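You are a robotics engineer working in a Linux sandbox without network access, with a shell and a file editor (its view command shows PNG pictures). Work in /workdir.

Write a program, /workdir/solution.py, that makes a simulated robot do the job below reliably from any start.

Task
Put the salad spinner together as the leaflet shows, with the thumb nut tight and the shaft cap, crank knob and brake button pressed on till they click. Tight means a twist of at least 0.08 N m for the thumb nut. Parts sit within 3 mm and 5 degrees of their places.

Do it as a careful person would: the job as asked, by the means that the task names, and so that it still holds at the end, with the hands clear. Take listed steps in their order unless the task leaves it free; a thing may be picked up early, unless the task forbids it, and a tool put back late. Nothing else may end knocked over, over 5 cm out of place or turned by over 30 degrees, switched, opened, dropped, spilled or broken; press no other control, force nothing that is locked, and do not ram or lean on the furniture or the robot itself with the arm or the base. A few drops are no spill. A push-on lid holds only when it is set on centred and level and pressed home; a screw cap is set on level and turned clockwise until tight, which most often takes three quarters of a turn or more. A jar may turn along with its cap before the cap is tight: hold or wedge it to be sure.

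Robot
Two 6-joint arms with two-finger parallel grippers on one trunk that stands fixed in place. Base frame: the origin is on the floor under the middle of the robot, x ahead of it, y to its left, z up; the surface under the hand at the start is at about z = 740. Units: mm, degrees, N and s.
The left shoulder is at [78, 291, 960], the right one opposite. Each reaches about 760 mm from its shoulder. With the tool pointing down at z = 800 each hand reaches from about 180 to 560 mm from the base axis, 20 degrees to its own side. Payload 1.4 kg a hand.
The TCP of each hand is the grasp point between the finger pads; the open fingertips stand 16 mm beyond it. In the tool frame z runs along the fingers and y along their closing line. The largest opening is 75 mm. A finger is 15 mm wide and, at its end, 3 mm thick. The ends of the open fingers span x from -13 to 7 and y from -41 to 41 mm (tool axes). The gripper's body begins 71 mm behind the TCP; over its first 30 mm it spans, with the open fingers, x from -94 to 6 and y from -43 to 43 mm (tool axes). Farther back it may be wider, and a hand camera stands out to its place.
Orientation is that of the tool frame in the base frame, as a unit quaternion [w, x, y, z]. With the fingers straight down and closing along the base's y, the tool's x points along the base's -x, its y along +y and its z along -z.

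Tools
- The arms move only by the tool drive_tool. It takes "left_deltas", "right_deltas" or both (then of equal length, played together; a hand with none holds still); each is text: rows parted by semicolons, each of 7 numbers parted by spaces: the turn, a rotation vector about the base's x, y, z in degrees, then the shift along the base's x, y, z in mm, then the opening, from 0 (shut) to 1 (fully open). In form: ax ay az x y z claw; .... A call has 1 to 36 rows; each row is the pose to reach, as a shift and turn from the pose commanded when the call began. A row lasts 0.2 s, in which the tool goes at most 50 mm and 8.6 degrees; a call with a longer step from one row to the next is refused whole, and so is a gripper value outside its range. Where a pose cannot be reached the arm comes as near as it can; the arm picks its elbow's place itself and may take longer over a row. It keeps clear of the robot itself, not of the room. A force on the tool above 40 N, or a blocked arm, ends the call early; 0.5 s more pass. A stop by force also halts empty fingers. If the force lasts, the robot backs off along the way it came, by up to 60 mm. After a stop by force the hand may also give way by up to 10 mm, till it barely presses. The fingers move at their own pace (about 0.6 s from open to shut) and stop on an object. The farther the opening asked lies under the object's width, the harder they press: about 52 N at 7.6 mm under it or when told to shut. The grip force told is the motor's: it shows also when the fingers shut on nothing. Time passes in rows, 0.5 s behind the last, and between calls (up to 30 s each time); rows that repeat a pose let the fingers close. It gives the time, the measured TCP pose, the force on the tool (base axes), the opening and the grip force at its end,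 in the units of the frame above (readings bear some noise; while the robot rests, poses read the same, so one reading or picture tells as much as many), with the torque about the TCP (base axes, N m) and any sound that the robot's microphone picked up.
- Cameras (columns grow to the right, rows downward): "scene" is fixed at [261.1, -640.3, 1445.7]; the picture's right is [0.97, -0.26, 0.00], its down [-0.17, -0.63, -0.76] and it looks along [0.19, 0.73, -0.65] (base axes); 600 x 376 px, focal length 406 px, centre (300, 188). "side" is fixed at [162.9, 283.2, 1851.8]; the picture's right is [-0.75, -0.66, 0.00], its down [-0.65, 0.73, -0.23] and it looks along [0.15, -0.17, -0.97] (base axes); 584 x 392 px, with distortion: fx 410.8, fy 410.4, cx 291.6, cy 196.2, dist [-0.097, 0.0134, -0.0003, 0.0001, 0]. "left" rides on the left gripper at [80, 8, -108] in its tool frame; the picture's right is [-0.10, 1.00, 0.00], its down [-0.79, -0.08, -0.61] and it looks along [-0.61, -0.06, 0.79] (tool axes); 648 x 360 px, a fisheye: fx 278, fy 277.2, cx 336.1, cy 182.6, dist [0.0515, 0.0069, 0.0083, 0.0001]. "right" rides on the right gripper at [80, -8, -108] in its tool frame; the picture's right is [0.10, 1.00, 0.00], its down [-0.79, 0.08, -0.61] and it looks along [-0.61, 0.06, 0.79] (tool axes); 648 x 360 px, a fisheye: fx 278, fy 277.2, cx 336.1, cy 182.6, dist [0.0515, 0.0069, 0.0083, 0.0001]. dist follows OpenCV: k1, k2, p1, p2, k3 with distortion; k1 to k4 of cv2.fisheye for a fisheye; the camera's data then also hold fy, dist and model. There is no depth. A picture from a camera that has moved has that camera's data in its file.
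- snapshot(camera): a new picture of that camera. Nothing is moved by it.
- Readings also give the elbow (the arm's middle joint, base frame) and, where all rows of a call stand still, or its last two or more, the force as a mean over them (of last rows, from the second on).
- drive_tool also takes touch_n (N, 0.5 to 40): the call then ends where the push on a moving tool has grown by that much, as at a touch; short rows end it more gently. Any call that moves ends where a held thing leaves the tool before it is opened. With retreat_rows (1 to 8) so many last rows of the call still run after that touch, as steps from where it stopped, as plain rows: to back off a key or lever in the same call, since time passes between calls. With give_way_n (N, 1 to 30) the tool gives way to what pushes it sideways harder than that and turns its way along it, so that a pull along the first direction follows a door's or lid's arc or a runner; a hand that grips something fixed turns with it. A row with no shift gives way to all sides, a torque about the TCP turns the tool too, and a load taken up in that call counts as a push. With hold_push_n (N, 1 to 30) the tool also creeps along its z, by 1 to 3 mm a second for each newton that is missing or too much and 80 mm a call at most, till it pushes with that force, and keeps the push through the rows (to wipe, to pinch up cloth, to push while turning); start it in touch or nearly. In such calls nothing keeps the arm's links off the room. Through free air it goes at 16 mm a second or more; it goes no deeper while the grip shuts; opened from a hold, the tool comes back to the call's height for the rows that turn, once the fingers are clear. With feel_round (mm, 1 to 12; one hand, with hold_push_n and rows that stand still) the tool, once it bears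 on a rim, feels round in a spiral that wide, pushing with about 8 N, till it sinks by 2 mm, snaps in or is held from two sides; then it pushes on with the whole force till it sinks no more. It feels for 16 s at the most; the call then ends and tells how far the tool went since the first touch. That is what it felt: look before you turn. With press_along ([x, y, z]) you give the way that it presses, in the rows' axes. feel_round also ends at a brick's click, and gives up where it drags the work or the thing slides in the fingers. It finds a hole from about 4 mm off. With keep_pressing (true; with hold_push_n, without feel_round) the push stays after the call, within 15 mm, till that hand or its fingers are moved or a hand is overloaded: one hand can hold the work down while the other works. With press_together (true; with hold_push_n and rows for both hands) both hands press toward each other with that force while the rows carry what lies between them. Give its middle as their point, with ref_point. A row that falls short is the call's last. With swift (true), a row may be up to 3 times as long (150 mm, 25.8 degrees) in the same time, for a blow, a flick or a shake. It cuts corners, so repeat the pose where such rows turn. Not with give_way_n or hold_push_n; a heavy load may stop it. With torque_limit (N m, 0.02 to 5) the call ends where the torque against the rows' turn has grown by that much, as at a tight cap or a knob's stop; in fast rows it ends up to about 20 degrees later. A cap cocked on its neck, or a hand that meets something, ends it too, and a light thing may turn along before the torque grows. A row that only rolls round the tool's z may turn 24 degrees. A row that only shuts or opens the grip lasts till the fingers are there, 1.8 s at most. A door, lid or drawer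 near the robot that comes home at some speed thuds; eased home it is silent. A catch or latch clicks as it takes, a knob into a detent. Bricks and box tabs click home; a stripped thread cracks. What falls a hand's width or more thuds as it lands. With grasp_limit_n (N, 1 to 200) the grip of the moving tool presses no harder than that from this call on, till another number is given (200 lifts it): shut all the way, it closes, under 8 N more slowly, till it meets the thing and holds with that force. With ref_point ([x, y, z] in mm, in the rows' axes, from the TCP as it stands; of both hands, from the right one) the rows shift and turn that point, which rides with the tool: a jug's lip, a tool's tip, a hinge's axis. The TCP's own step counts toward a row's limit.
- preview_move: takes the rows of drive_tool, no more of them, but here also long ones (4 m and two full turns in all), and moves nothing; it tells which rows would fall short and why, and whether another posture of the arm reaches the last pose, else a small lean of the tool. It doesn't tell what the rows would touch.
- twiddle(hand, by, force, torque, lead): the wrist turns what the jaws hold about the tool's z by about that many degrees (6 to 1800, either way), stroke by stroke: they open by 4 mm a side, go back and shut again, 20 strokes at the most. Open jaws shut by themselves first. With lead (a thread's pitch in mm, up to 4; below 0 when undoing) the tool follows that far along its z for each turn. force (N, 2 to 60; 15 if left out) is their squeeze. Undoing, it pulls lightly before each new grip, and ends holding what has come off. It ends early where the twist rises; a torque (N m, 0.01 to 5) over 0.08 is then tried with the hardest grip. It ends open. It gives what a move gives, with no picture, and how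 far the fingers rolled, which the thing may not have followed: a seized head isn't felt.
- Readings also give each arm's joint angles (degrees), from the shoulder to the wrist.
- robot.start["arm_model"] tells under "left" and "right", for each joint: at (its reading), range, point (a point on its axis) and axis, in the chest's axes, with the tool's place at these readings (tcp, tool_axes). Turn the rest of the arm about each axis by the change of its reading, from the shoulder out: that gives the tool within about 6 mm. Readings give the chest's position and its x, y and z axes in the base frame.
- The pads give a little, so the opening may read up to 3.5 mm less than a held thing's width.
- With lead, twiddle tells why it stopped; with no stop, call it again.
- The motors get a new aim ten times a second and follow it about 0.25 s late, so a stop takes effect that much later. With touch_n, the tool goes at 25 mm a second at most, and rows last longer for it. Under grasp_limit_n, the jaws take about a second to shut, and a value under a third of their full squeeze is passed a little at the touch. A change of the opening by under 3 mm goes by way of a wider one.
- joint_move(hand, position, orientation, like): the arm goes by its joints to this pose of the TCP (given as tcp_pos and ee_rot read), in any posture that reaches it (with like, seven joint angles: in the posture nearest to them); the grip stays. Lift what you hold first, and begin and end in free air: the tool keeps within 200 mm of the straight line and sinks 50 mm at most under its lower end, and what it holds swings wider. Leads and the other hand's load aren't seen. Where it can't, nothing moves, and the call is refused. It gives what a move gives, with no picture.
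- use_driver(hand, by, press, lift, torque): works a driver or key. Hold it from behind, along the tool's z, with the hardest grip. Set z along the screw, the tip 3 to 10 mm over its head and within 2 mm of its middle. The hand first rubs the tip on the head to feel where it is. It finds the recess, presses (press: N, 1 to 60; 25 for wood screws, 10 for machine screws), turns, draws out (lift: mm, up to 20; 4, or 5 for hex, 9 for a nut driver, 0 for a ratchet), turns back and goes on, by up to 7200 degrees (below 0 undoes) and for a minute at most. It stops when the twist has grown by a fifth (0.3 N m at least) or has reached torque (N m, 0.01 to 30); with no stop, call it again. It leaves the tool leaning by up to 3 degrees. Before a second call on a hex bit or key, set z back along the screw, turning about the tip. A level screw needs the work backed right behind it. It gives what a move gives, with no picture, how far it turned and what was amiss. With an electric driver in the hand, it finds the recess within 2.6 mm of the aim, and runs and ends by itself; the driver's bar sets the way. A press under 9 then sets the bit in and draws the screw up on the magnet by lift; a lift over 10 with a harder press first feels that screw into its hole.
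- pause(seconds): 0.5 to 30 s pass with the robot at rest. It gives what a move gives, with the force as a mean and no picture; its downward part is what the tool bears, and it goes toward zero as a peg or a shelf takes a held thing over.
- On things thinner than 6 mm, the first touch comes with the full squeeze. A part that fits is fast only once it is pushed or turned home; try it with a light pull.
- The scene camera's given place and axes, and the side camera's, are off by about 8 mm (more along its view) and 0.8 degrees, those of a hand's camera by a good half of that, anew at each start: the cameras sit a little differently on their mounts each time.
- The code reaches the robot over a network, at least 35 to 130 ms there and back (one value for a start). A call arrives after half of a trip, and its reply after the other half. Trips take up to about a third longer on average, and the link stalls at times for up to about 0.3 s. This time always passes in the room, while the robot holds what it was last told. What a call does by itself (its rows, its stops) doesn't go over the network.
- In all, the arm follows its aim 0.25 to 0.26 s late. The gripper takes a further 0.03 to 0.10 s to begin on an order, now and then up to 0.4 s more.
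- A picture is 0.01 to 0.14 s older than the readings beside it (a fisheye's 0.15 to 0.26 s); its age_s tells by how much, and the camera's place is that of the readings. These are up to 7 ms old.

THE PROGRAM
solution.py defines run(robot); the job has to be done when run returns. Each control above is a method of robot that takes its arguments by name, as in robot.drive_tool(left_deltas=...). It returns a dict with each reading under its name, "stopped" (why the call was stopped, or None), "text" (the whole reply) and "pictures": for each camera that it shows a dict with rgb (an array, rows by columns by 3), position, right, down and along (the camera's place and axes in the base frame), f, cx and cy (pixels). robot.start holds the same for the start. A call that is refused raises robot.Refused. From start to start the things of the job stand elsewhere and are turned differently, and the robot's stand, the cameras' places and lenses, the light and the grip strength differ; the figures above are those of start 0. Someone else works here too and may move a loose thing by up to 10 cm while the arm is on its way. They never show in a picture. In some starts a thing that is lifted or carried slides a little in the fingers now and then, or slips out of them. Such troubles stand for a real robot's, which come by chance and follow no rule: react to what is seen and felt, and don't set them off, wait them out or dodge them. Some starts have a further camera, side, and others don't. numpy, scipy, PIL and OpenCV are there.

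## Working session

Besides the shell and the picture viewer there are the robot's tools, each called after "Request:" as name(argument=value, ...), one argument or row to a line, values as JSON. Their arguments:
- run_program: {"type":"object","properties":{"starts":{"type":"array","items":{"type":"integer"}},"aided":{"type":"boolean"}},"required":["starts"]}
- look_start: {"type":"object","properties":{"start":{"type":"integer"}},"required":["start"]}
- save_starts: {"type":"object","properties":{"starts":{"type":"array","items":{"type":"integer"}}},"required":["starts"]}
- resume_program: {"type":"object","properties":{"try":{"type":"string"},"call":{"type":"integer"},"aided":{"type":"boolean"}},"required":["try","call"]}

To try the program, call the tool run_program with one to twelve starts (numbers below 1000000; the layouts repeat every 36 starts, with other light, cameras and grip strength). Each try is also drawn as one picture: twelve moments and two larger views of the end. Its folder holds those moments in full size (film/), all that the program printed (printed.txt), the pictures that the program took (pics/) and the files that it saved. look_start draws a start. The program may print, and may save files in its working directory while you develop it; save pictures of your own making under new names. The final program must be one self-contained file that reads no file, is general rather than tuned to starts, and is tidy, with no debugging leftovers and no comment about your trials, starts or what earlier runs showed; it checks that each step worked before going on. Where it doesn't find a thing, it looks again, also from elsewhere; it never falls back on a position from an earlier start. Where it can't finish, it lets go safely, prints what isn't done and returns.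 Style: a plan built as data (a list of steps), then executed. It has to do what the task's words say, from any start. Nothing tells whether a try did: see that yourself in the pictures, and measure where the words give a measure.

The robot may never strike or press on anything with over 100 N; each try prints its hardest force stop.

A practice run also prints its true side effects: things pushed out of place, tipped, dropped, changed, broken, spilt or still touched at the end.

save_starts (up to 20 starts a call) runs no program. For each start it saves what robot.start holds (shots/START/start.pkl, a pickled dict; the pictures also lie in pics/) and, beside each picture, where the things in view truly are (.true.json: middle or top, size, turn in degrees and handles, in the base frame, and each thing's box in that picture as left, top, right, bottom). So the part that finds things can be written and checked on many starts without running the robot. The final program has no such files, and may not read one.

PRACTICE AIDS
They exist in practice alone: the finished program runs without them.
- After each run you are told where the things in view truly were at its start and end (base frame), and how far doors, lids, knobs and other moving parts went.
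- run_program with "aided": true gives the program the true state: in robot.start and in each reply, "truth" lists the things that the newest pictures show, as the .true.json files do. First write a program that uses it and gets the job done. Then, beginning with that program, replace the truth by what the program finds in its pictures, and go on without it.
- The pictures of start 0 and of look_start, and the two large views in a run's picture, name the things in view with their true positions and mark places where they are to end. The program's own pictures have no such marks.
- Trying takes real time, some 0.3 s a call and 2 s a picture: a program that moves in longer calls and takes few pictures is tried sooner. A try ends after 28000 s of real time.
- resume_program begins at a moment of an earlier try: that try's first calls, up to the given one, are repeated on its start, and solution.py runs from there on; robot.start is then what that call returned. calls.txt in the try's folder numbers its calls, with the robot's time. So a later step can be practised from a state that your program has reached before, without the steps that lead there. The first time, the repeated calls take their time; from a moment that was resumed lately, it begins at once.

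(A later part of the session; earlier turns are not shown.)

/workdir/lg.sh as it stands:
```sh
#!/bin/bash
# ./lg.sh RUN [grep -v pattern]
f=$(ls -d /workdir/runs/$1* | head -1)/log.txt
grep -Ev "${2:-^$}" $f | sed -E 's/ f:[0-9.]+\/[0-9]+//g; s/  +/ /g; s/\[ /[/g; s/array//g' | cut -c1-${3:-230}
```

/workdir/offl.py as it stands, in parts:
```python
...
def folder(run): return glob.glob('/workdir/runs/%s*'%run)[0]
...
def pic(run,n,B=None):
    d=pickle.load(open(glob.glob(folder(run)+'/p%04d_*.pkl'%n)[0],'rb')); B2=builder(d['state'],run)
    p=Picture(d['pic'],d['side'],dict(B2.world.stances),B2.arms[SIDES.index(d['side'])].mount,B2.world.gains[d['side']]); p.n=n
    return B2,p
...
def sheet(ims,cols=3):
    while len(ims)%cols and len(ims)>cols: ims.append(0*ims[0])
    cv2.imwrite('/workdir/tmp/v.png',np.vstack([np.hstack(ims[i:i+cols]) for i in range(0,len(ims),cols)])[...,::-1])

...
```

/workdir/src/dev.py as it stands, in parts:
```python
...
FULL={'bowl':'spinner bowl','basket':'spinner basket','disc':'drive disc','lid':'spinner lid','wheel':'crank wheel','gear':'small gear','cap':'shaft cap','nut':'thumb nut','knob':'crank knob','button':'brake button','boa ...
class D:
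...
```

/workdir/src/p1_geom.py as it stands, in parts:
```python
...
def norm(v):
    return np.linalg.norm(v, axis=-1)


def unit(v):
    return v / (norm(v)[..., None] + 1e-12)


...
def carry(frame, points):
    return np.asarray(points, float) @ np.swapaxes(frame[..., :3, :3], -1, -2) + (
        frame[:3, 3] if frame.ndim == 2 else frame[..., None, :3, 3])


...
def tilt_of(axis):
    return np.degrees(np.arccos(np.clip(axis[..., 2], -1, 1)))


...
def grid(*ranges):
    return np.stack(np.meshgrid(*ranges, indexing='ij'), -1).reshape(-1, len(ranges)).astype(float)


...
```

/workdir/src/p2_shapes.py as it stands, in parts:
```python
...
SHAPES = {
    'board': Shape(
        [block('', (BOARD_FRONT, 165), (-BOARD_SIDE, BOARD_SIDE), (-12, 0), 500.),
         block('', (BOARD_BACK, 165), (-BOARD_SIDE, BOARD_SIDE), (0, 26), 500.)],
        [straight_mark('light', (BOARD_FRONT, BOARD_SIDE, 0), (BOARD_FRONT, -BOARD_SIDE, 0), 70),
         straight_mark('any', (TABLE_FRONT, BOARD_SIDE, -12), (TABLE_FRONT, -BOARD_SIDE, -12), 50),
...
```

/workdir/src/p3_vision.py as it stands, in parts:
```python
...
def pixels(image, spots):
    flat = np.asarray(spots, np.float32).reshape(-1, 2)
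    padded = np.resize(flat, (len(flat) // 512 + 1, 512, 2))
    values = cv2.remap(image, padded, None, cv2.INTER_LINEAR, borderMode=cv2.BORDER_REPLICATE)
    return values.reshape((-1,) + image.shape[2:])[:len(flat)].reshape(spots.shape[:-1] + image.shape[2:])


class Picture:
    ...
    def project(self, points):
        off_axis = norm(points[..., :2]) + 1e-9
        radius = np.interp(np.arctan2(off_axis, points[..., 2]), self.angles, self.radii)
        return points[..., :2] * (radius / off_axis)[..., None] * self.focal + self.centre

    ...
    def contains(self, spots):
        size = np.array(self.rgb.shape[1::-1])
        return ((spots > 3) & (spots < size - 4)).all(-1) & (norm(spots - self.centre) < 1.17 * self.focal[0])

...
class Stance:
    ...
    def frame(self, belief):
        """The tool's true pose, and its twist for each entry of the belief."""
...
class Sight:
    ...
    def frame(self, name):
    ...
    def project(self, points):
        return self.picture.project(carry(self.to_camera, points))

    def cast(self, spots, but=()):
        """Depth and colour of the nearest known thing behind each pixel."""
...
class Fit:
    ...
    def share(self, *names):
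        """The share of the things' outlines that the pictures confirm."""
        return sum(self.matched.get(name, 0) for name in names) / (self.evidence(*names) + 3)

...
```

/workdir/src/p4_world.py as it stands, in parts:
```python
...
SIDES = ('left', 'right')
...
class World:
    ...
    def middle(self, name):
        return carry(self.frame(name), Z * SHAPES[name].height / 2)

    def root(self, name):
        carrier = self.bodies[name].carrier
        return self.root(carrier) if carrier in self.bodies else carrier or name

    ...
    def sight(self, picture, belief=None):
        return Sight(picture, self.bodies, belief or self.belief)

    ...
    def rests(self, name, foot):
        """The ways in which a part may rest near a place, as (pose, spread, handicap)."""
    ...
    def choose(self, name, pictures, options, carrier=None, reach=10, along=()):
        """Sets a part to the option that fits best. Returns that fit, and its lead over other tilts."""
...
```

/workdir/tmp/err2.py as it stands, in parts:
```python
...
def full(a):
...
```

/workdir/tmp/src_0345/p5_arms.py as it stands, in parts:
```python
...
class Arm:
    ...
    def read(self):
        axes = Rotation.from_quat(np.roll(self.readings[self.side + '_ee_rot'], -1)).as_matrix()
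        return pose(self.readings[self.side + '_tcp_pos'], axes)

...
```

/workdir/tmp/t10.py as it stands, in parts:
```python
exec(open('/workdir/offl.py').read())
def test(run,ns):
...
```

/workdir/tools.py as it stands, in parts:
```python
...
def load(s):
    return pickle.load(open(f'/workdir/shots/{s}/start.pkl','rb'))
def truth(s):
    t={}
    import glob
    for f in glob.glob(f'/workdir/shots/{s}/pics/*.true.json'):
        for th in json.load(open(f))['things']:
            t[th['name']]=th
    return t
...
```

```bash
cd /workdir && ./lg.sh 033 "checkpoint|settled|update" 200 | tail -150
```

```text
[108 304s] checked bowl lid E[638.9 57.3 860.6] y-68 t0.1 T[643, 62, 860] y-68 t0
[119 350s] choose gear 0.78 lead 0.41
[119 350s] located gear E[498.9 16. 758.8] y8 t0.2 T[504, 20, 758] y26 t0
[119 350s] move gear left last cost 6.46 site (0, 0, 7.5) pick [31. 46. 100. -6. 87. -6.] pitch 42 goal [639. 57. 851.] [21. 60. 47. 31. 84. -9.] pitch 42 tilt 1 yaw 14
[126 381s] fingers 0 28.30 tool [493.9 20.2 769.3]
[127 384s] took gear E[500.3 14.8 792.4] y8 t0.4 T[505, 20, 791] y27 t0 w 28.30
[131 405s] watch 2 [573.4 -66.7 961.8] [17. 38. 68. 30. 55. -30.]
[133 409s] in hand gear E[638.8 54.1 903.6] y17 t1.0 T[642, 59, 903] y33 t0 miss [-0.1 -3. 46.6] | disc E[638.8 57.1 850.4] y-68 t0.6 T[642, 62, 850] y108 t0
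[138 426s] in hand gear E[640.1 58.7 885.4] y14 t1.5 T[643, 64, 885] y33 t2 miss [1.4 1.5 28.5] | disc E[638.8 57.1 850.4] y-68 t0.6 T[642, 62, 850] y108 t0
[142 439s] in hand gear E[638.9 56.6 885.7] y13 t2.2 T[642, 62, 885] y33 t1 miss [0.3 -0.6 28.8] | disc E[638.8 57. 850.4] y-68 t0.6 T[642, 62, 850] y108 t0
[146 465s] press 3 {} off [2. -1.5 8.7] F [-1.5, 2.1, 3.1] w 28.30 T[644, 61, 866] y33 t0
[147 477s] press 3 {} turn off [2.1 -1.1 -0.8] F [-5.8, 3.6, 1.3] w 28.30 T[644, 61, 856] y68 t1
[152 493s] choose gear 0.39 lead 0.38
[152 493s] checked disc gear E[639. 56.9 856.9] y47 t0.6 T[644, 61, 856] y67 t0
[161 528s] choose cap 0.83 lead 0.41
[161 528s] located cap E[518.4 179.9 759.5] y0 t0.4 T[523, 184, 760] y119 t0
[161 529s] move cap left last cost 6.19 site (0, 0, 8) pick [14. 38. 115. -15. 90. -3.] pitch 42 goal [639. 58. 863.] [23. 60. 45. 34. 95. 4.] pitch 42 tilt 1 yaw -1
[168 556s] fingers 0 18.80 tool [514.4 179.8 769.5]
[169 559s] took cap E[522.1 177.6 796.9] y0 t0.5 T[525, 183, 797] y119 t0 w 18.80
[174 584s] watch 2 [605.4 -132.3 943.6] [17. 33. 82. 11. 88. 3.]
[176 589s] in hand cap E[637.3 57.3 913.4] y-1 t1.2 T[640, 62, 913] y118 t1 miss [-1.9 -0.6 42.1] | disc E[639. 57.8 850.4] y-68 t0.6 T[643, 63, 850] y118 t0
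[181 606s] in hand cap E[639.4 58. 887.1] y-1 t0.4 T[642, 62, 887] y118 t2 miss [0.4 0.1 15.7] | disc E[639. 57.7 850.4] y-68 t0.5 T[643, 63, 850] y118 t0
[183 620s] press 3 {} off [2.7 -0.9 1.5] F [1.7, -0.4, 3.5] w 18.80 T[644, 61, 873] y118 t4
[184 636s] press 14 {} off [3.6 -1. -1.2] F [-5.3, 2.8, 8.4] w 18.80 T[645, 61, 871] y118 t5
[185 649s] press 3 {} off [3.6 -1.1 -1. ] F [-6.2, 3.2, 5.2] w 18.80 T[645, 61, 871] y119 t5
[186 665s] reply ['heard: snap']
[186 665s] press 22 {} off [32.9 -11.6 8.1] F [-5.4, 2.3, 12.2] w 18.90 T[673, 52, 883] y118 t9
[187 678s] press 3 {} off [28.5 -9.1 6.8] F [-6.4, 3.4, 9.8] w 18.80 T[668, 54, 881] y117 t11
[192 699s] choose cap 0.76 lead 0.74
[192 699s] checked disc cap E[640.3 56.3 871.4] y-0 t0.5 T[644, 61, 871] y118 t0
[200 724s] choose wheel 0.75 lead 0.74
[200 724s] pin 2 habit 2.50 lead 5.87 wheel E[441.4 -138.5 764.2] y121 t0.4 T[446, -133, 764] y135 t0
[200 724s] pin 2 habit 0 lead 5.87 wheel E[441.4 -138.5 764.2] y121 t0.4 T[446, -133, 764] y135 t0
[200 724s] located wheel E[441.4 -138.5 764.2] y121 t0.4 T[446, -133, 764] y135 t0
[200 724s] move wheel left last cost 7.53 site (0, 0, 18) pick [46. 52. 92. -13. 80. -10.] pitch 51 goal [661. 16. 851.] [25. 63. 44. 23. 89. -3.] pitch 51 tilt 0 yaw 153
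[207 752s] pin 3 habit 2.50 lead 2.28 wheel E[442.5 -137.7 764.2] y121 t0.5 T[446, -133, 764] y135 t0
[210 761s] fingers 0 16.70 tool [438.5 -131.9 779.1]
[211 763s] took wheel E[441.4 -137.4 794.8] y121 t0.5 T[445, -133, 794] y136 t0 w 16.70
[216 782s] watch 2 [637.1 -141.6 966.4] [10. 44. 57. 30. 63. -20.]
[218 785s] in hand wheel E[657.8 15.9 906.5] y147 t3.6 T[662, 19, 906] y168 t2 miss [-3.4 0.8 43.1] | lid E[640.3 57.3 860.7] y-64 t0.3 T[644, 61, 860] y-64 t0
[226 813s] in hand wheel E[661.8 16.6 903.3] y152 t0.4 T[666, 20, 903] y173 t2 miss [1.2 0.9 39.9] | lid E[640.3 57.3 860.7] y-64 t0.2 T[644, 61, 860] y-64 t0
[234 860s] press 3 {} off [1.2 -0.5 18. ] F [-8.3, 4.1, 1.5] w 16.70 T[666, 19, 882] y175 t3
[235 864s] press 3 {} turn off [1.1 -0.7 17.4] F [-10.6, 5.6, 3.3] w 16.70 T[666, 19, 882] y-179 t3
[236 868s] press 3 {} turn off [1.2 0.6 10.6] F [1.0, -2.1, 1.6] w 16.70 T[664, 18, 874] y169 t2
[237 873s] press 3 {} turn off [2.2 0.1 0.6] F [2.3, -0.9, 0.3] w 16.70 T[667, 20, 863] y-179 t2
[242 888s] choose wheel 0.66 lead 0.67
[242 888s] checked lid wheel E[663.1 15.3 863.2] y167 t0.2 T[667, 20, 863] y-180 t0
[250 914s] choose nut 0.68 lead 0.20
[250 914s] located nut E[517.3 -382.1 753.2] y90 t86.4 T[521, -378, 752] y179 t88
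[250 915s] move nut right relay cost 23.09 site (0, 0, 8.5) pick [-4. 52. 79. 45. 91. -91.] pitch 4 goal [458. -97. 760.] [38. 36. 119. -12. 128. 47.] pitch 51 tilt 31 yaw -18
[254 932s] turned over nut
[254 932s] TROUBLE the nut does not lie as it seemed
[261 948s] choose nut 0.68 lead 0.21
[261 948s] located nut E[517.6 -381.7 753.6] y90 t86.1 T[521, -378, 752] y179 t88
[261 950s] move nut right relay cost 29.08 site (0, 0, 10.5) pick [-0. 53. 80. 44. 129. 92.] pitch 41 goal [462. -171. 757.] [32. 63. 66. 64. 112. -55.] pitch 28 tilt 17 yaw -87
[263 956s] turned over nut
[263 956s] TROUBLE the nut does not lie as it seemed
[270 975s] choose nut 0.75 lead 0.26
[270 975s] located nut E[517.5 -382.8 752.9] y91 t89.1 T[521, -378, 752] y179 t88
[270 977s] move nut right relay cost 30.47 site (0, 0, 10.5) pick [5. 58. 79. 43. 117. -83.] pitch 29 goal [459. -98. 757.] [33. 33. 120. -12. 111. 31.] pitch 42 tilt 18 yaw -3
[278 1009s] fingers 0 22.90 tool [516.7 -376.3 767.1]
[279 1012s] took nut E[517.7 -381.7 792.5] y75 t89.6 T[523, -377, 790] y-180 t88 w 22.90
[289 1041s] choose nut 0.82 lead 0.36
[289 1041s] turned over nut
[289 1041s] located nut E[459.7 -101.3 761.2] y0 t179.8 T[465, -97, 760] y100 t180
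[289 1042s] move nut left relay cost 88.25 site (0, 0, 8.5) pick [44. 50. 99. -21. 90. -3.] pitch 52 goal [460. 134. 767.] [35. 69. 54. 72. 116. -60.] pitch 28 tilt 100 yaw -16
[301 1081s] fingers 0 23.30 tool [454.5 -97. 768.4]
[302 1083s] took nut E[461.7 -104.4 797.3] y-0 t179.7 T[466, -98, 796] y100 t180 w 23.30
[313 1116s] choose nut 0.68 lead 0.28
[313 1117s] turned over nut
[313 1117s] located nut E[458.2 142.6 764.5] y86 t90.1 T[464, 145, 764] y-7 t90
[313 1118s] move nut left relay cost 13.52 site (0, 0, 8.5) pick [36. 70. 54. 73. 117. -60.] pitch 30 goal [458. 142. 757.] [28. 33. 121. -10. 114. 26.] pitch 42 tilt 18 yaw 9
[321 1142s] fingers 0 23.20 tool [455.6 136. 771.7]
[322 1144s] took nut E[457.3 142. 804.4] y10 t90.1 T[464, 144, 804] y-10 t89 w 23.20
[332 1174s] choose nut 0.74 lead 0.34
[332 1174s] located nut E[455.5 143.5 760.3] y-0 t0.2 T[461, 146, 760] y168 t180
[332 1174s] move nut right last cost 6.70 site (0, 0, 8.5) pick [49. 53. 91. -19. 91. 5.] pitch 51 goal [663. 17. 872.] [28. 64. 39. 23. 93. 7.] pitch 51 tilt 0 yaw -23
[343 1208s] fingers 0 23.20 tool [449. 139. 768.7]
[344 1211s] took nut E[455. 146.7 796.2] y0 t0.3 T[460, 147, 795] y168 t180 w 23.10
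[348 1231s] watch 2 [634.7 174. 967.4] [7. 46. 55. 35. 65. -25.]
[350 1235s] in hand nut E[657.1 15. 897.2] y-22 t3.8 T[661, 18, 896] y145 t178 miss [-6.7 -2.9 16.9] | lid E[640.2 57.6 860.7] y-60 t0.3 T[644, 59, 860] y-60 t0
[356 1256s] in hand nut E[665.3 16.5 898.6] y-22 t0.3 T[669, 20, 898] y145 t178 miss [1.9 -1. 18.3] | lid E[640.2 57.7 860.7] y-60 t0.3 T[644, 59, 860] y-60 t0
[361 1271s] in hand nut E[664. 17.4 899. ] y-22 t0.7 T[667, 20, 898] y145 t178 miss [0.8 -0.2 18.8] | lid E[640.1 57.7 860.6] y-60 t0.3 T[644, 59, 860] y-60 t0
[364 1287s] press 3 {} off [5.8 5. 9.7] F [2.2, 1.4, 3.6] w 23.10 T[672, 25, 890] y145 t176
[365 1319s] reply ['the right tool went since the first touch: [6.0, 3.8, -7.9]', 'stopped in row 4 (right hand): it sank and bears again, or is held from two sides; the commanded pose is now the meas
[365 1319s] press 8 {'feel_round': 4} off [12.5 10.1 4.4] F [-0.4, 0.8, -0.2] w 23.10 T[679, 30, 883] y145 t171
[366 1325s] press 3 {} off [12.6 9.9 1.1] F [0.0, -0.4, 1.1] w 23.10 T[679, 30, 880] y145 t170
[371 1339s] choose nut 0.09 lead 0.08
[371 1340s] checked lid nut E[675.5 26.6 880.2] y-25 t9.2 T[685, 36, 869] y145 t180
[383 1377s] choose nut 0.23 lead 0.23
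[383 1377s] checked None nut E[662.2 17.2 879.1] y-25 t14.1 T[685, 36, 869] y145 t180
[406 1452s] search nut 1 [(0.51, ([713., 20., 850.])), (0.49, ([617., 44., 850.]))]
[420 1499s] search nut 1 [(0.58, ([710., 23., 850.])), (0.5, ([617., 44., 850.]))]
[427 1523s] search nut 1 [(0.59, ([725., 71., 850.])), (0.25, ([626., -10., 850.]))]
[434 1548s] search nut 1 [(0.57, ([644., 131., 850.])), (0.54, ([704., 14., 850.]))]
[434 1548s] TROUBLE the nut was not found
[437 1553s] search nut 1 [(0.48, ([608., 125., 850.])), (0.35, ([578., 107., 850.]))]
[439 1559s] search nut 1 [(0.44, ([608., 68., 850.])), (0.35, ([722., 35., 850.]))]
[453 1591s] search nut 1 [(0.27, ([746., 89., 752.])), (0.24, ([704., 8., 850.]))]
[472 1639s] search nut 8 [(0.23, ([449., -541., 740.])), (0.2, ([722., 53., 850.]))]
[472 1639s] TROUBLE the nut was not found
[480 1660s] search nut 1 [(0.54, ([707., 14., 850.])), (0.5, ([620., 47., 850.]))]
[494 1708s] search nut 1 [(0.55, ([713., 20., 850.])), (0.47, ([617., 44., 850.]))]
[508 1751s] search nut 1 [(0.6, ([710., 23., 850.])), (0.5, ([617., 44., 850.]))]
[515 1774s] search nut 1 [(0.59, ([722., 68., 850.])), (0.23, ([626., -10., 850.]))]
[522 1795s] search nut 1 [(0.55, ([710., 23., 850.])), (0.49, ([617., 47., 850.]))]
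[529 1815s] search nut 1 [(0.59, ([722., 68., 850.])), (0.25, ([626., -10., 850.]))]
[529 1815s] TROUBLE the nut was not found
[538 1835s] search nut 1 [(0.59, ([710., 26., 850.])), (0.56, ([617., 47., 850.]))]
[545 1855s] search nut 1 [(0.52, ([716., 68., 850.])), (0.11, ([743., 8., 752.]))]
[566 1916s] search nut 1 [(0.52, ([608., 119., 850.])), (0.48, ([713., 20., 850.]))]
[568 1921s] search nut 1 [(0.31, ([746., 86., 752.])), (0.27, ([743., 170., 752.]))]
[570 1925s] search nut 1 [(0.33, ([749., 71., 752.])), (0.19, ([743., 203., 752.]))]
[594 1973s] search nut 10 [(0.33, ([716., 46., 850.])), (0.23, ([740., 631., 740.]))]
[594 1973s] TROUBLE the nut was not found
[601 1989s] search nut 1 [(0.51, ([713., 20., 850.])), (0.35, ([608., 152., 752.]))]
[614 2022s] search nut 1 [(0.59, ([710., 23., 850.])), (0.52, ([617., 44., 850.]))]
[621 2044s] search nut 1 [(0.59, ([722., 68., 850.])), (0.24, ([626., -10., 850.]))]
[628 2066s] search nut 1 [(0.57, ([617., 44., 850.])), (0.52, ([710., 26., 850.]))]
[630 2070s] search nut 1 [(0.24, ([719., 44., 850.])), (0.12, ([602., -31., 752.]))]
[632 2073s] search nut 1 [(0.33, ([722., 38., 850.])), (0.17, ([578., -16., 752.]))]
[651 2116s] search nut 8 [(0.22, ([719., 53., 850.])), (0.21, ([449., -541., 740.]))]
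[651 2116s] TROUBLE the nut was not found
[654 2122s] search nut 1 [(0.59, ([722., 53., 850.])), (0.06, ([620., 35., 850.]))]
[662 2142s] search nut 1 [(0.52, ([707., 14., 850.])), (0.41, ([644., 122., 850.]))]
[676 2180s] search nut 1 [(0.51, ([713., 20., 850.])), (0.47, ([617., 44., 850.]))]
[690 2220s] search nut 1 [(0.59, ([710., 23., 850.])), (0.52, ([617., 44., 850.]))]
[697 2236s] search nut 1 [(0.55, ([725., 68., 850.])), (0.24, ([626., -10., 850.]))]
[704 2254s] TROUBLE the nut was not found
[704 2254s] TROUBLE the nut could not be brought home
Traceback (most recent call last):
 File "solution.py", line 2286, in run
 try: (EXPERIMENT or final_run)(P)
 ~~~~~~~~~~~~~~~~~~~~~~~~~^^^
 File "solution.py", line 2160, in run
 builder.carry_out(left[0])
 ~~~~~~~~~~~~~~~~~^^^^^^^^^
 File "solution.py", line 2245, in guarded
 try: return co(B,s)
 ~~^^^^^
 File "solution.py", line 2199, in g
 r=f(self,*a,**k)
 File "solution.py", line 2145, in carry_out
 raise Trouble(f'the {step.part} could not be brought home')
 ~~~~~~~^^^^^^^^^^^^^^^^^^^^^^^^^^^^^^^^^^^^^^^^^^^^^^
 File "solution.py", line 2268, in trouble
 if D.troubles>MAXT: raise RuntimeError('too many troubles')
 ^^^^^^^^^^^^^^^^^^^^^^^^^^^^^^^^^^^^^^^
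RuntimeError: too many troubles
[704 2254s] END pics 158 cpu 94.69
```

```bash
cd /workdir && ls runs/033*/p0[23]*.pkl | xargs -n1 basename | tr '\n' ' '; cat > tmp/t11.py <<'E'
exec(open('/workdir/offl.py').read())
import sys
run=sys.argv[1]; name=sys.argv[2]; ns=[int(a) for a in sys.argv[3:]]
ims=[]
for n in ns:
    B,p=pic(run,n); W=B.world
    t=B and D.truth[FULL[name]]
    S=W.sight(p); c=W.middle(name) if W.root(name) not in SIDES else carry(B.frame(name),Z*8)
    u,v=S.project(c[None])[0]
    im=cv2.getRectSubPix(p.rgb.astype(np.float32),(56,56),(float(u),float(v)))
    im=cv2.resize(im,None,fx=5,fy=5,interpolation=cv2.INTER_CUBIC).clip(0,255)
    im=(255*(np.minimum(im/110,1))**.7).astype(np.uint8)
    cv2.putText(im,'%d %s t%d d%d'%(n,p.side[0],t['tilt'],norm(S.eye-c)),(3,14),0,.5,(255,0,0),1)
    ims.append(im)
sheet(ims,5)
E
python3 tmp/t11.py 033 nut 247 250 254 258 261 263 267 270 274 286 289 297 310 313 317 329 332 339
```

```text
p0200_right.pkl p0207_left.pkl p0217_left.pkl p0218_right.pkl p0225_left.pkl p0226_right.pkl p0241_left.pkl p0242_right.pkl p0247_right.pkl p0250_right.pkl p0254_right.pkl p0258_right.pkl p0261_right.pkl p0263_right.pkl p0267_right.pkl p0270_right.pkl p0274_right.pkl p0286_right.pkl p0289_right.pkl p0297_left.pkl p0310_left.pkl p0313_left.pkl p0317_left.pkl p0329_left.pkl p0332_left.pkl p0339_right.pkl p0349_right.pkl p0350_left.pkl p0355_right.pkl p0356_left.pkl p0360_right.pkl p0361_left.pkl p0370_right.pkl p0371_left.pkl p0376_left.pkl p0383_right.pkl p0385_right.pkl p0392_left.pkl p0399_right.pkl 
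```

View /workdir/tmp/v.png

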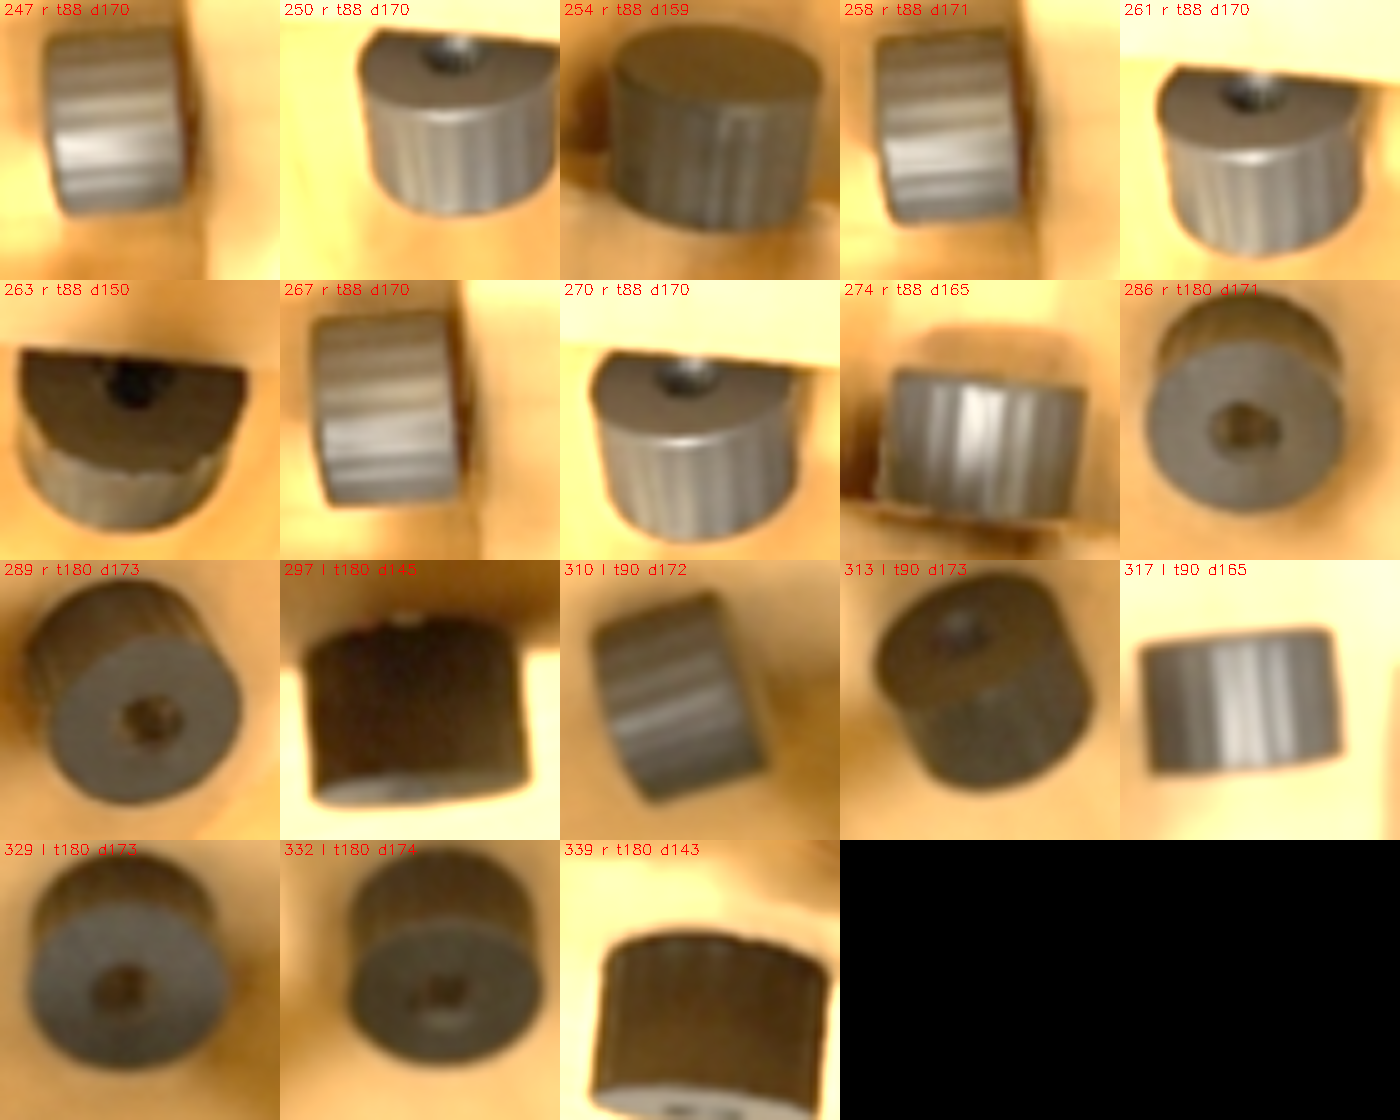

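```bash
cd /workdir && cat src/p3*.py
```

```text
# ---------------------------------------------------------------- pictures

WOOD = np.log([208., 156., 89.])


def ramp(value, low, high):
    return np.clip((value - low) / (high - low), 0, 1)


def likeness(colour, rgb):
    """How much each pixel looks like the named colour, from 0 to 1."""
    logs = np.log(rgb + 8) - WOOD
    warm, deep = logs[..., 0] - logs[..., 1], logs[..., 1] - logs[..., 2]
    bright, greenish = np.log(rgb.max(-1) + 8) - WOOD[0], deep / 2 - warm
    if colour == 'green':
        return ramp(-warm, .14, .3) * ramp(greenish, .15, .3)
    if colour == 'yellow':
        return ramp(deep, .2, .4) * ramp(greenish, .1, .25) * ramp(warm, -.38, -.24)
    if colour == 'red':
        return ramp(warm - deep, .25, .55) * ramp(warm, 0, .15)
    if colour == 'orange':
        return ramp(warm - .25 * np.minimum(deep, .6) + .15 * bright, .08, .28) * ramp(deep - warm, -.5, -.3)
    if colour == 'tinted':
        return ramp(greenish, .04, .15)
    neutral = ramp(-abs(greenish), -.25, -.13)
    if colour == 'black':
        return ramp(-bright - .8 * np.minimum(deep, 0), .7, 1.2) * neutral
    return ramp(-deep, .1, .3) * ramp(bright, -1., -.6) * neutral


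def pixels(image, spots):
    flat = np.asarray(spots, np.float32).reshape(-1, 2)
    padded = np.resize(flat, (len(flat) // 512 + 1, 512, 2))
    values = cv2.remap(image, padded, None, cv2.INTER_LINEAR, borderMode=cv2.BORDER_REPLICATE)
    return values.reshape((-1,) + image.shape[2:])[:len(flat)].reshape(spots.shape[:-1] + image.shape[2:])


class Picture:
    """A hand camera's picture, with the stances of both arms when it was taken."""

    def __init__(self, data, side, stances, mount, gains):
        self.side, self.stances, self.mount = side, stances, mount
        self.rgb = cv2.GaussianBlur((data['rgb'] * gains).astype(np.float32), (0, 0), .6)
        self.focal, self.centre = np.array([data['f'], data['fy']]), np.array([data['cx'], data['cy']])
        self.angles = np.linspace(0, 1.7, 1000)
        self.radii = self.angles * np.polyval(np.r_[data['dist'][::-1], 1], self.angles ** 2)

    def project(self, points):
        off_axis = norm(points[..., :2]) + 1e-9
        radius = np.interp(np.arctan2(off_axis, points[..., 2]), self.angles, self.radii)
        return points[..., :2] * (radius / off_axis)[..., None] * self.focal + self.centre

    def rays(self, spots):
        flat = (spots - self.centre) / self.focal
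        angle = np.interp(norm(flat), self.radii, self.angles)[..., None]
        return np.concatenate([unit(flat) * np.sin(angle), np.cos(angle)], -1)

    def contains(self, spots):
        size = np.array(self.rgb.shape[1::-1])
        return ((spots > 3) & (spots < size - 4)).all(-1) & (norm(spots - self.centre) < 1.17 * self.focal[0])

    def edges(self, spots, normals, colours, reach, shaded=False):
        """Along each normal, the offset of the edge that suits the colour best, and how well.

        In the shade of the hand, any colour may look dark.
        """
        steps = np.arange(-reach - 3, reach + 3.01, .5)
        rgb = pixels(self.rgb, spots[:, None] + steps[:, None] * normals[:, None])
        logs = np.log(rgb + 12)
        tone = 2 * logs - 1.35 * logs.mean(-1, keepdims=True)
        slope = norm(np.gradient(tone, axis=1))
        dark = .4 * shaded * ramp(WOOD[0] - logs.max(-1), .7, 1.1)
        suits = np.full((len(spots), len(steps) - 8), .5)
        for colour in set(colours) - {'any', 'pale', 'metal', 'crease'}:
            these = colours == colour
            if colour == 'light':
                level = logs[these].sum(-1)
                suits[these] = .6 * (level[:, 2:-6] > level[:, 6:-2])
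            else:
                like = np.maximum(likeness(colour, rgb[these]), dark[these])
                suits[these] = .1 + .25 * like[:, :-8] + .65 * np.maximum(like[:, :-8] - like[:, 8:], 0)
        peak = (slope[:, 4:-4] >= slope[:, 3:-5]) & (slope[:, 4:-4] > slope[:, 5:-3])
        worth = peak * ramp(slope[:, 4:-4], .008, .06) * suits
        best = (worth * np.exp(-(steps[4:-4] / reach) ** 2)).argmax(1)
        rows = np.arange(len(spots))
        window = best[:, None] + np.arange(1, 8)
        steep = norm(np.gradient(rgb, axis=1))[rows[:, None], window]
        steep = np.maximum(steep - .5 * steep.max(1, keepdims=True), 0) + 1e-9
        return (steep * steps[window]).sum(1) / steep.sum(1), worth[rows, best]


# ---------------------------------------------------------------- what is believed

class Belief:
    """One Gaussian over all errors, in named blocks."""

    def __init__(self):
        self.mean, self.cov, self.at = np.zeros(0), np.zeros((0, 0)), {}

    def __getitem__(self, key):
        return self.mean[self.at[key]]

    def copy(self):
        twin = Belief()
        twin.mean, twin.cov, twin.at = self.mean.copy(), self.cov.copy(), dict(self.at)
        return twin

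    def reset(self, key, spread, mean=0.):
        if key not in self.at:
            self.at[key] = np.arange(len(spread)) + len(self.mean)
            self.mean, self.cov = np.pad(self.mean, (0, len(spread))), np.pad(self.cov, (0, len(spread)))
        at = self.at[key]
        self.mean[at], self.cov[at], self.cov[:, at] = mean, 0, 0
        self.loosen(key, spread)

    def loosen(self, key, spread):
        self.cov[self.at[key], self.at[key]] += np.square(spread)

    def follow(self, key, earlier, kept, spread):
        """A new block that keeps a share of an earlier one."""
        self.reset(key, np.sqrt(1 - kept ** 2) * spread)
        new, old = self.at[key], self.at[earlier]
        self.mean[new] = kept * self.mean[old]
        step = np.eye(len(self.mean))
        step[new, old] = kept
        self.cov = step @ self.cov @ step.T

    def drop(self, key):
        kept = np.setdiff1d(np.arange(len(self.mean)), self.at.pop(key))
        self.mean, self.cov = self.mean[kept], self.cov[np.ix_(kept, kept)]
        self.at = {k: np.searchsorted(kept, at) for k, at in self.at.items()}

    def spread(self, key):
        return np.sqrt(np.abs(self.cov[self.at[key], self.at[key]]))


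@dataclass
class Stance:
    """An arm's readings at one moment; stray names the error that belongs to just this posture."""
    side: str
    chain: Chain
    read: np.ndarray
    width: float
    stray: tuple = None

    def __post_init__(self):
        self.joints = self.chain.joints(self.read)
        self.torques = self.chain.weight_torques(self.joints)

    def frame(self, belief):
        """The tool's true pose, and its twist for each entry of the belief."""
        side, slopes = self.side, np.zeros((6, len(belief.mean)))
        offsets = [key for key in ((side, 'zero'), self.stray) if key in belief.at]
        joints = self.joints + belief[side, 'sag'] * self.torques + sum(belief[key] for key in offsets)
        twists = self.chain.twists(joints)
        twists[:3] += np.cross(belief[side, 'base'], twists[3:].T).T
        for key in offsets:
            slopes[:, belief.at[key]] = twists
        slopes[:, belief.at[side, 'sag']] = twists * self.torques
        slopes[:3, belief.at[side, 'base']] = np.eye(3)
        return shifted(self.chain.tool(joints), belief[side, 'base']), slopes


@dataclass
class Body:
    """Where a part is: rest is its pose on its carrier, which is None, a part or an arm."""
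    carrier: str
    rest: np.ndarray


def nudge(error):
    return pose(error[:3], turn(error[3:]))


class Sight:
    """All known things as one picture's camera should see them, given a belief."""

    def __init__(self, picture, bodies, belief, rough=False):
        self.picture, self.bodies, self.belief = picture, bodies, belief
        self.frames = {side: stance.frame(belief) for side, stance in picture.stances.items()}
        self.frames[None] = np.eye(4), np.zeros((6, len(belief.mean)))
        tool, slopes = self.frames[picture.side]
        self.camera = tool @ picture.mount @ nudge(belief[picture.side, 'mount'])
        self.camera_slopes = slopes.copy()
        self.camera_slopes[:, belief.at[picture.side, 'mount']] = motions(self.camera)
        self.eye, self.to_camera = self.camera[:3, 3], inverse(self.camera)
        self.shapes = {name: TOOTHLESS[name] if rough and name in TOOTHLESS else SHAPES[name] for name in bodies}
        for side, stance in picture.stances.items():
            tool, slopes = self.frames[side]
            self.shapes[side] = PALM
            for way, shape in FINGERS.items():
                self.shapes[side, way] = shape
                self.frames[side, way] = tool @ pose(Y * way * stance.width / 2), slopes

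    def frame(self, name):
        if name not in self.frames:
            body = self.bodies[name]
            carrier, slopes = self.frame(body.carrier)
            frame, slopes = carrier @ body.rest @ nudge(self.belief[name]), slopes.copy()
            slopes[:, self.belief.at[name]] = motions(frame)
            self.frames[name] = frame, slopes
        return self.frames[name]

    def project(self, points):
        return self.picture.project(carry(self.to_camera, points))

    def cast(self, spots, but=()):
        """Depth and colour of the nearest known thing behind each pixel."""
        rays = self.picture.rays(spots) @ self.camera[:3, :3].T
        depths, colours = np.full(len(rays), np.inf), np.full(len(rays), 'none', 'U8')
        for name, shape in self.shapes.items():
            frame = self.frame(name)[0]
            towards = carry(frame, shape.middle) - self.eye
            near = np.flatnonzero(norm(np.cross(rays, towards)) < shape.extent)
            if len(near) and name not in but:
                depth, colour = shape.hit((self.eye - frame[:3, 3]) @ frame[:3, :3], rays[near] @ frame[:3, :3])
                nearer = depth < depths[near]
                depths[near[nearer]] = depth[nearer]
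                colours[near[nearer]] = 'wood' if name == 'board' else colour[nearer]
        return depths, colours

    def outline(self, name):
        """The visible outline of a thing: points in its own frame, pixels, normals and colours."""
        shape, frame = self.shapes[name], self.frame(name)[0]
        points, tangents, one, other = shape.edges.transpose(1, 0, 2)
        towards = (self.eye - frame[:3, 3]) @ frame[:3, :3] - points
        front, back = (one * towards).sum(1) > 0, (other * towards).sum(1) > 0
        crease = shape.is_crease & front & back
        keep = np.flatnonzero(np.where(shape.is_mark, front, front != back) | crease)
        inner, colours = (shape.is_mark | crease)[keep], np.where(crease, 'crease', shape.colours)[keep]
        outward = np.where(shape.is_mark[:, None], other, one + other)
        spots, along, out = (self.project(carry(frame, points[keep] + .05 * step[keep]))
                             for step in (0 * points, tangents, outward))
        normals = unit((along - spots)[:, ::-1] * [1, -1])
        normals *= np.sign(((out - spots) * normals).sum(1))[:, None]
        clear = norm(towards[keep]) * .975 - 1
        beside, colour = self.cast(spots + 1.5 * normals)
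        within = self.cast(spots - 1.5 * normals, but=[name])[0]
        distinct = inner | ((colour != colours) & (colour != ''))
        seen = self.picture.contains(spots) & (np.minimum(beside, within) > clear) & distinct
        return points[keep][seen], spots[seen], normals[seen], colours[seen]

    def misfit(self, name, points, targets, normals):
        """Each outline point's distance from its edge in pixels, and its slope by the thing's twist."""
        points = carry(self.frame(name)[0], points)
        spots = self.project(points)
        slope = np.stack([((self.project(points + .05 * axis) - spots) * normals).sum(1) / .05
                          for axis in (X, Y, Z)], 1)
        return ((spots - targets) * normals).sum(1), np.c_[slope, np.cross(points, slope)]


@dataclass
class Fit:
    belief: Belief
    expected: dict = field(default_factory=dict)
    matched: dict = field(default_factory=dict)

    def evidence(self, *names):
        return sum(self.expected.get(name, 0) for name in names)

    def share(self, *names):
        """The share of the things' outlines that the pictures confirm."""
        return sum(self.matched.get(name, 0) for name in names) / (self.evidence(*names) + 3)

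    def refutes(self, names, large, least=.22):
        """Whether enough of the things should be in view, and is not."""
        return self.evidence(*names) > (35 if large else 14) and self.share(*names) < least


FAINT = {'any': .5, 'crease': .7, 'pale': .6, 'metal': .3, 'light': .7}


def fit_outlines(pictures, bodies, prior, names, reaches, start=None):
    """Moves the belief until the outlines of the named things lie on the pictures' edges."""
    belief = prior.copy()
    belief.mean = belief.mean if start is None else start.copy()
    for reach in reaches:
        fit, matches, sights = Fit(belief), [], [Sight(p, bodies, belief, reach > 3) for p in pictures]
        for (index, sight), name in product(enumerate(sights), names):
            if isinstance(name, tuple) and name[0] != sight.picture.side:
                continue
            points, spots, normals, colours = sight.outline(name)
            if len(points) >= 4:
                held = name in bodies and bodies[name].carrier in sight.picture.stances
                offsets, worth = sight.picture.edges(spots, normals, colours, reach, held)
                trust = np.array([FAINT.get(colour, 1.) for colour in colours])
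                good = ramp(worth, .08, .3)
                matches.append((index, name, points, spots + offsets[:, None] * normals, normals, good * trust))
                fit.expected[name] = fit.expected.get(name, 0) + trust.sum()
                fit.matched[name] = fit.matched.get(name, 0) + (trust * good) @ np.exp(-(offsets / 1.1) ** 2)
        size = len(belief.mean)
        for again in range(2):
            sights = [Sight(p, bodies, belief) for p in pictures] if again else sights
            curvature, pull = np.zeros((size, size)), np.zeros(size)
            for index, name, points, targets, normals, trust in matches:
                sight = sights[index]
                misses, slopes = sight.misfit(name, points, targets, normals)
                weights = trust / (1 + (misses / (.45 * reach)) ** 2) ** 2
                weights /= (.16 * reach) ** 2 * max(1, len(points) / 40)
                rows = np.c_[slopes, misses, np.ones(len(points))]
                sums = rows.T @ (rows * weights[:, None])
                sums -= np.outer(sums[7], sums[7]) / (sums[7, 7] + 1 / .2 ** 2)
                link = sight.frame(name)[1] - sight.camera_slopes
                curvature += link.T @ sums[:6, :6] @ link
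                pull += link.T @ sums[:6, 6]
            belief.cov = np.linalg.solve(np.eye(size) + prior.cov @ curvature, prior.cov)
            belief.mean = prior.mean + belief.cov @ (curvature @ (belief.mean - prior.mean) - pull)
    belief.cov = (belief.cov + belief.cov.T) / 2
    return fit
```

```bash
cd /workdir && for d in runs/*; do echo $d $(ls $d/p0*.pkl 2>/dev/null | wc -l) $(ls $d/s0*.pkl 2>/dev/null | wc -l); done | awk '$2>0||$3>0'; sed -n 1,202p src/p2*.py | sed -n 95,202p
```

```text
runs/004_start0 0 16
runs/005_start0 0 60
runs/005_start1 0 60
runs/005_start18 0 60
runs/006_start0 0 10
runs/007_start0 0 10
runs/008_start0 0 14
runs/009_start0 0 11
runs/010_start0 0 2
runs/011_start0 0 9
runs/012_start0 0 4
runs/016_start0 0 4
runs/017_start0 0 4
runs/018_start0 0 2
runs/019_start0 0 1
runs/020_start38 0 29
runs/020_start39 0 29
runs/020_start40 0 29
runs/020_start46 0 29
runs/020_start47 0 29
runs/020_start56 0 29
runs/020_start64 0 31
runs/020_start68 0 31
runs/021_start0 82 0
runs/022_start0 39 0
runs/023_start0 54 0
runs/025_start0 29 0
runs/026_start0 17 0
runs/027_start28 186 0
runs/028_start28 19 0
runs/028_start3 31 0
runs/028_start4 25 0
runs/029_start61 114 0
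runs/030_start104 87 0
runs/031_start58 108 0
runs/032_start140 75 0
runs/033_start176 158 0

def mark(colour, points, tangents, facing=Z):
    """A flat contour with the named colour on its left; it hides nothing."""
    return colour, samples(points, tangents, facing, np.cross(tangents, facing))


def round_mark(colour, radius, height, count, inside=1, facing=Z):
    out = ring(1, count)
    return mark(colour, out * radius + Z * height, np.cross(facing, out) * inside, facing)


def straight_mark(colour, start, end, count):
    start, end = np.array(start, float), np.array(end, float)
    return mark(colour, start + np.outer((np.arange(count) + .5) / count, end - start), unit(end - start))


class Shape:
    def __init__(self, solids, marks=(), period=0., creased=False):
        self.solids, self.period, self.twist = solids, period, min(period / 2, 12)
        self.corners = np.concatenate([s.corners for s in solids])
        self.height = self.corners[:, 2].max()
        self.radius = norm(self.corners[:, :2]).max()
        self.middle = (self.corners.min(0) + self.corners.max(0)) / 2
        self.extent = norm(self.corners - self.middle).max()
        outlines = [(s.colour, s.edges) for s in solids if s.colour not in ('', 'plain')]
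        contours = outlines + list(marks)
        self.edges = np.concatenate([np.zeros((0, 4, 3))] + [e for _, e in contours])
        self.colours = np.array([c for c, e in contours for _ in e], dtype='U8')
        self.is_mark = np.arange(len(self.edges)) >= sum(len(edges) for _, edges in outlines)
        self.is_crease = creased & ~self.is_mark & (abs((self.edges[:, 2] * self.edges[:, 3]).sum(1)) < .3)
        self.planes = np.concatenate([s.planes for s in solids])
        self.starts = np.cumsum([0] + [len(s.planes) for s in solids[:-1]])
        self.opaque = np.array([s.opaque for s in solids])
        self.solid_colours = np.array([s.colour for s in solids], dtype='U8')

    def hit(self, origin, rays):
        """Depth and colour of the first opaque solid on each ray."""
        rate, room = rays @ self.planes[:, :3].T + 1e-12, -(self.planes[:, :3] @ origin + self.planes[:, 3])
        depth = room / rate
        enter = np.maximum.reduceat(np.where(rate < 0, depth, -np.inf), self.starts, axis=1)
        leave = np.minimum.reduceat(np.where(rate > 0, depth, np.inf), self.starts, axis=1)
        enter[(enter >= leave) | (enter <= 0) | ~self.opaque] = np.inf
        return enter.min(1), self.solid_colours[enter.argmin(1)]


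STUD, PEG, HANDLE, CRANK_PIN = (46.3, 0.), (0., -60.), (-45.9, 0.), (25., 0.)
BOARD_FRONT, BOARD_BACK, BOARD_SIDE, TABLE_FRONT = -164.4, 150., 429.3, -204.2

SHAPES = {
    'board': Shape(
        [block('', (BOARD_FRONT, 165), (-BOARD_SIDE, BOARD_SIDE), (-12, 0), 500.),
         block('', (BOARD_BACK, 165), (-BOARD_SIDE, BOARD_SIDE), (0, 26), 500.)],
        [straight_mark('light', (BOARD_FRONT, BOARD_SIDE, 0), (BOARD_FRONT, -BOARD_SIDE, 0), 70),
         straight_mark('any', (TABLE_FRONT, BOARD_SIDE, -12), (TABLE_FRONT, -BOARD_SIDE, -12), 50),
         straight_mark('light', (BOARD_FRONT, -BOARD_SIDE, 0), (BOARD_BACK, -BOARD_SIDE, 0), 20),
         straight_mark('light', (BOARD_BACK, BOARD_SIDE, 0), (BOARD_FRONT, BOARD_SIDE, 0), 20)]),
    'bowl': Shape(
        [drum('', 76, 0, 95, top=89, opaque=False), drum('white', 15.8, 7.2, 8.4)],
        [round_mark('tinted', 60.3, .6, 60, inside=-1), round_mark('any', 88.7, 95.4, 72)]),
    'basket': Shape([drum('tinted', 63.6, 0, 70, top=77.2), drum('tinted', 78.2, 70, 75.6, top=79.4)]),
    'disc': Shape([drum('yellow', 78.9, 7, 9.8), drum('', 70, 0, 7), drum('yellow', 6, 10, 21.5),
                   drum('metal', 4.3, 21.5, 32), drum('metal', 3, 32, 42)]),
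    'lid': Shape(
        [drum('plain', 93.5, 3, 11.1), handle(), drum('metal', 4, 11.2, 32, at=STUD),
         drum('metal', 2.6, 32, 42.5, at=STUD), drum('metal', 6, 11.2, 18.5, at=PEG)],
        [round_mark('white', 93.5, 11.1, 96), round_mark('any', 6.6, 11.2, 12)], period=360),
    'gear': Shape([drum('red', 9.6, 0, 12)] + teeth(10, 9.6, 14.6, 2.1, 0, 12),
                  [round_mark('crease', radius, height, int(2 * radius), facing=facing)
                   for radius in (4.4, 9.6) for height, facing in ((0, -Z), (12, Z))], period=36),
    'wheel': Shape([drum('red', 29.6, 0, 11), drum('red', 9, 11, 21), drum('metal', 3, 11, 24, at=CRANK_PIN)]
                   + teeth(26, 29.6, 34.5, 2.1, .5, 10.5),
                   [round_mark('crease', radius, height, int(8 + radius))
                    for radius, height in ((29.7, 11), (8.4, 21), (4.2, 21))], period=360 / 26),
    'cap': Shape([drum('green', 9.75, .3, 16)], creased=True),
    'nut': Shape([drum('black', 11.75, 0, 16)], creased=True),
    'knob': Shape([drum('pale', 8.9, .4, 30), drum('pale', 8.9, 30, 32, top=7.8)], [round_mark('crease', 7.8, 32, 20)]),
    'button': Shape([drum('orange', 12.75, 0, 12.1), drum('orange', 12.75, 12.1, 14, top=5)], creased=True),
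}
TOOTHLESS = {'gear': Shape([drum('red', 13, .5, 11.5)]), 'wheel': Shape([drum('red', 33, 1, 10), drum('red', 9, 10, 21)])}


def finger(side):
    outline = [(6.27, 0, 15), (-5.4, 0, 15), (6.27, 2.72, 15), (-5.4, 2.72, 15),
               (6.27, 0, -11), (-27.6, 0, -11), (6.27, 7.3, -11), (-20, 7.3, -11)]
    root = outline[4:] + [(6.27, 0, -71), (-79, 0, -71), (6.27, 24, -52), (6.27, 24, -71), (-60, 20, -71)]
    return Shape([prism('black', np.multiply(outline, (1, side, 1)), 2.5),
                  prism('', np.multiply(root, (1, side, 1)), 50.)])


FINGERS = {1: finger(1), -1: finger(-1)}
PALM = Shape([block('', (-94, 7), (-45, 45), (-105, -68), 25.), block('', (-25, 8), (-62, 62), (-82, -64), 25.),
              block('', (-76, -12), (-32, 32), (-190, -105), 45.), block('', (-12, 70), (-8, 8), (-124, -108), 25.),
              block('', (68, 104), (-22, 22), (-134, -98), 20.)])

# The room that each thing takes up. The table and the leaflet behind it go with the board.
BULK = {
    'board': SHAPES['board'].solids + [
        block('', (TABLE_FRONT, 900), (-900, 900), (-50, -12), 5e3),
        prism('', [(x, y, z) for y in (-330, 330) for x, z in ((190, -12), (400, -12), (260, 270), (400, 270))], 5e3)],
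    'bowl': [Tube((76, 90), (0, 96), 4), rod(76, 0, 8)],
    'basket': [Tube((63, 80), (0, 76), 5), rod(63, 0, 4), rod(10, 0, 62)],
    'disc': [rod(79, 0, 10), rod(6, 10, 22), rod(4.6, 22, 42)],
    'lid': [rod(94, 0, 11), block('', (-54, -38), (-33, 33), (11, 35), 20.), rod(4, 11, 43, STUD), rod(6, 11, 19, PEG)],
    'wheel': [rod(34.5, 0, 11), rod(9, 11, 21), rod(3, 11, 24, CRANK_PIN)],
    **{name: [rod(SHAPES[name].radius, 0, SHAPES[name].height)] for name in ('gear', 'cap', 'nut', 'knob', 'button')}}
SKIN = {name: np.concatenate([piece.skin() for piece in pieces]) for name, pieces in BULK.items()}
```

```bash
cd /workdir && nproc && cat > tmp/t12.py <<'E'
exec(open('/workdir/offl.py').read())
import os
out=[]
run=sys.argv[1]
files=sorted(glob.glob(folder(run)+'/p0*.pkl'))
for i,f in enumerate(files):
    n=int(os.path.basename(f)[1:5])
    d=pickle.load(open(f,'rb'))
    if not d['state']['bodies']: continue
    try: B,p=pic(run,n)
    except Exception as e: print(e); continue
    W=B.world
    for name in ('cap','nut','knob','button'):
        if name not in W.bodies or W.root(name) in SIDES or FULL[name] not in D.truth: continue
        S=W.sight(p); c=W.middle(name)
        if norm(S.eye-c)>215 or not p.contains(S.project(c[None]))[0]: continue
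        t=D.truth[FULL[name]]
        if norm(np.array(t['centre'])-c)>25: continue
        body=W.bodies[name]
        if body.carrier is None:
            opts=W.rests(name,c*[1,1,0]+[0,0,750])
            if t['tilt']<10 or t['tilt']>170: opts=[o for o in opts if tilt_of(o[0][:3,2])<5]
            elif t['tilt']>70: opts=[o for o in opts if tilt_of(o[0][:3,2])>70]
            else: opts=[o for o in opts if 5<tilt_of(o[0][:3,2])<70]
            if not opts: continue
            fit=W.choose(name,[p],opts)[0]
        else:
            fit=W.fit([p],[name])
        if fit.share(name)<.45: continue
        S=W.sight(p,fit.belief); F=S.frame(name)[0]; sh=SHAPES[name]
        for h,way in((0,-1),(sh.height,1)):
            tw=S.eye-carry(F,Z*h); cos=way*unit(tw)@F[:3,2]
            if cos<.2: continue
            g=grid(np.arange(-12,12.1,.5),np.arange(-12,12.1,.5)); P=carry(F,np.c_[g,np.full(len(g),h)])
            sp=S.project(P); seen=p.contains(sp)&(S.cast(sp,[name])[0]>norm(tw)-8)
            out.append(dict(run=run,n=n,name=name,tilt=t['tilt'],cos=cos,dist=norm(tw),rgb=pixels(p.rgb,sp).reshape(49,49,3),seen=seen.reshape(49,49),share=fit.share(name)))
        W.bodies[name]=body
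pickle.dump(out,open('/workdir/tmp/faces_%s.pkl'%run,'wb')); print(run,len(out))
E
for r in 022 023 026 027 028_start28 029 030 031 032 033; do (OMP_NUM_THREADS=1 timeout 500 python3 tmp/t12.py $r 2>&1 | tail -2) & done; wait
```

```text
2
022 1
032 2
030 0
028_start28 5
026 22
023 17
027 3
031 78
029 77
033 58
```

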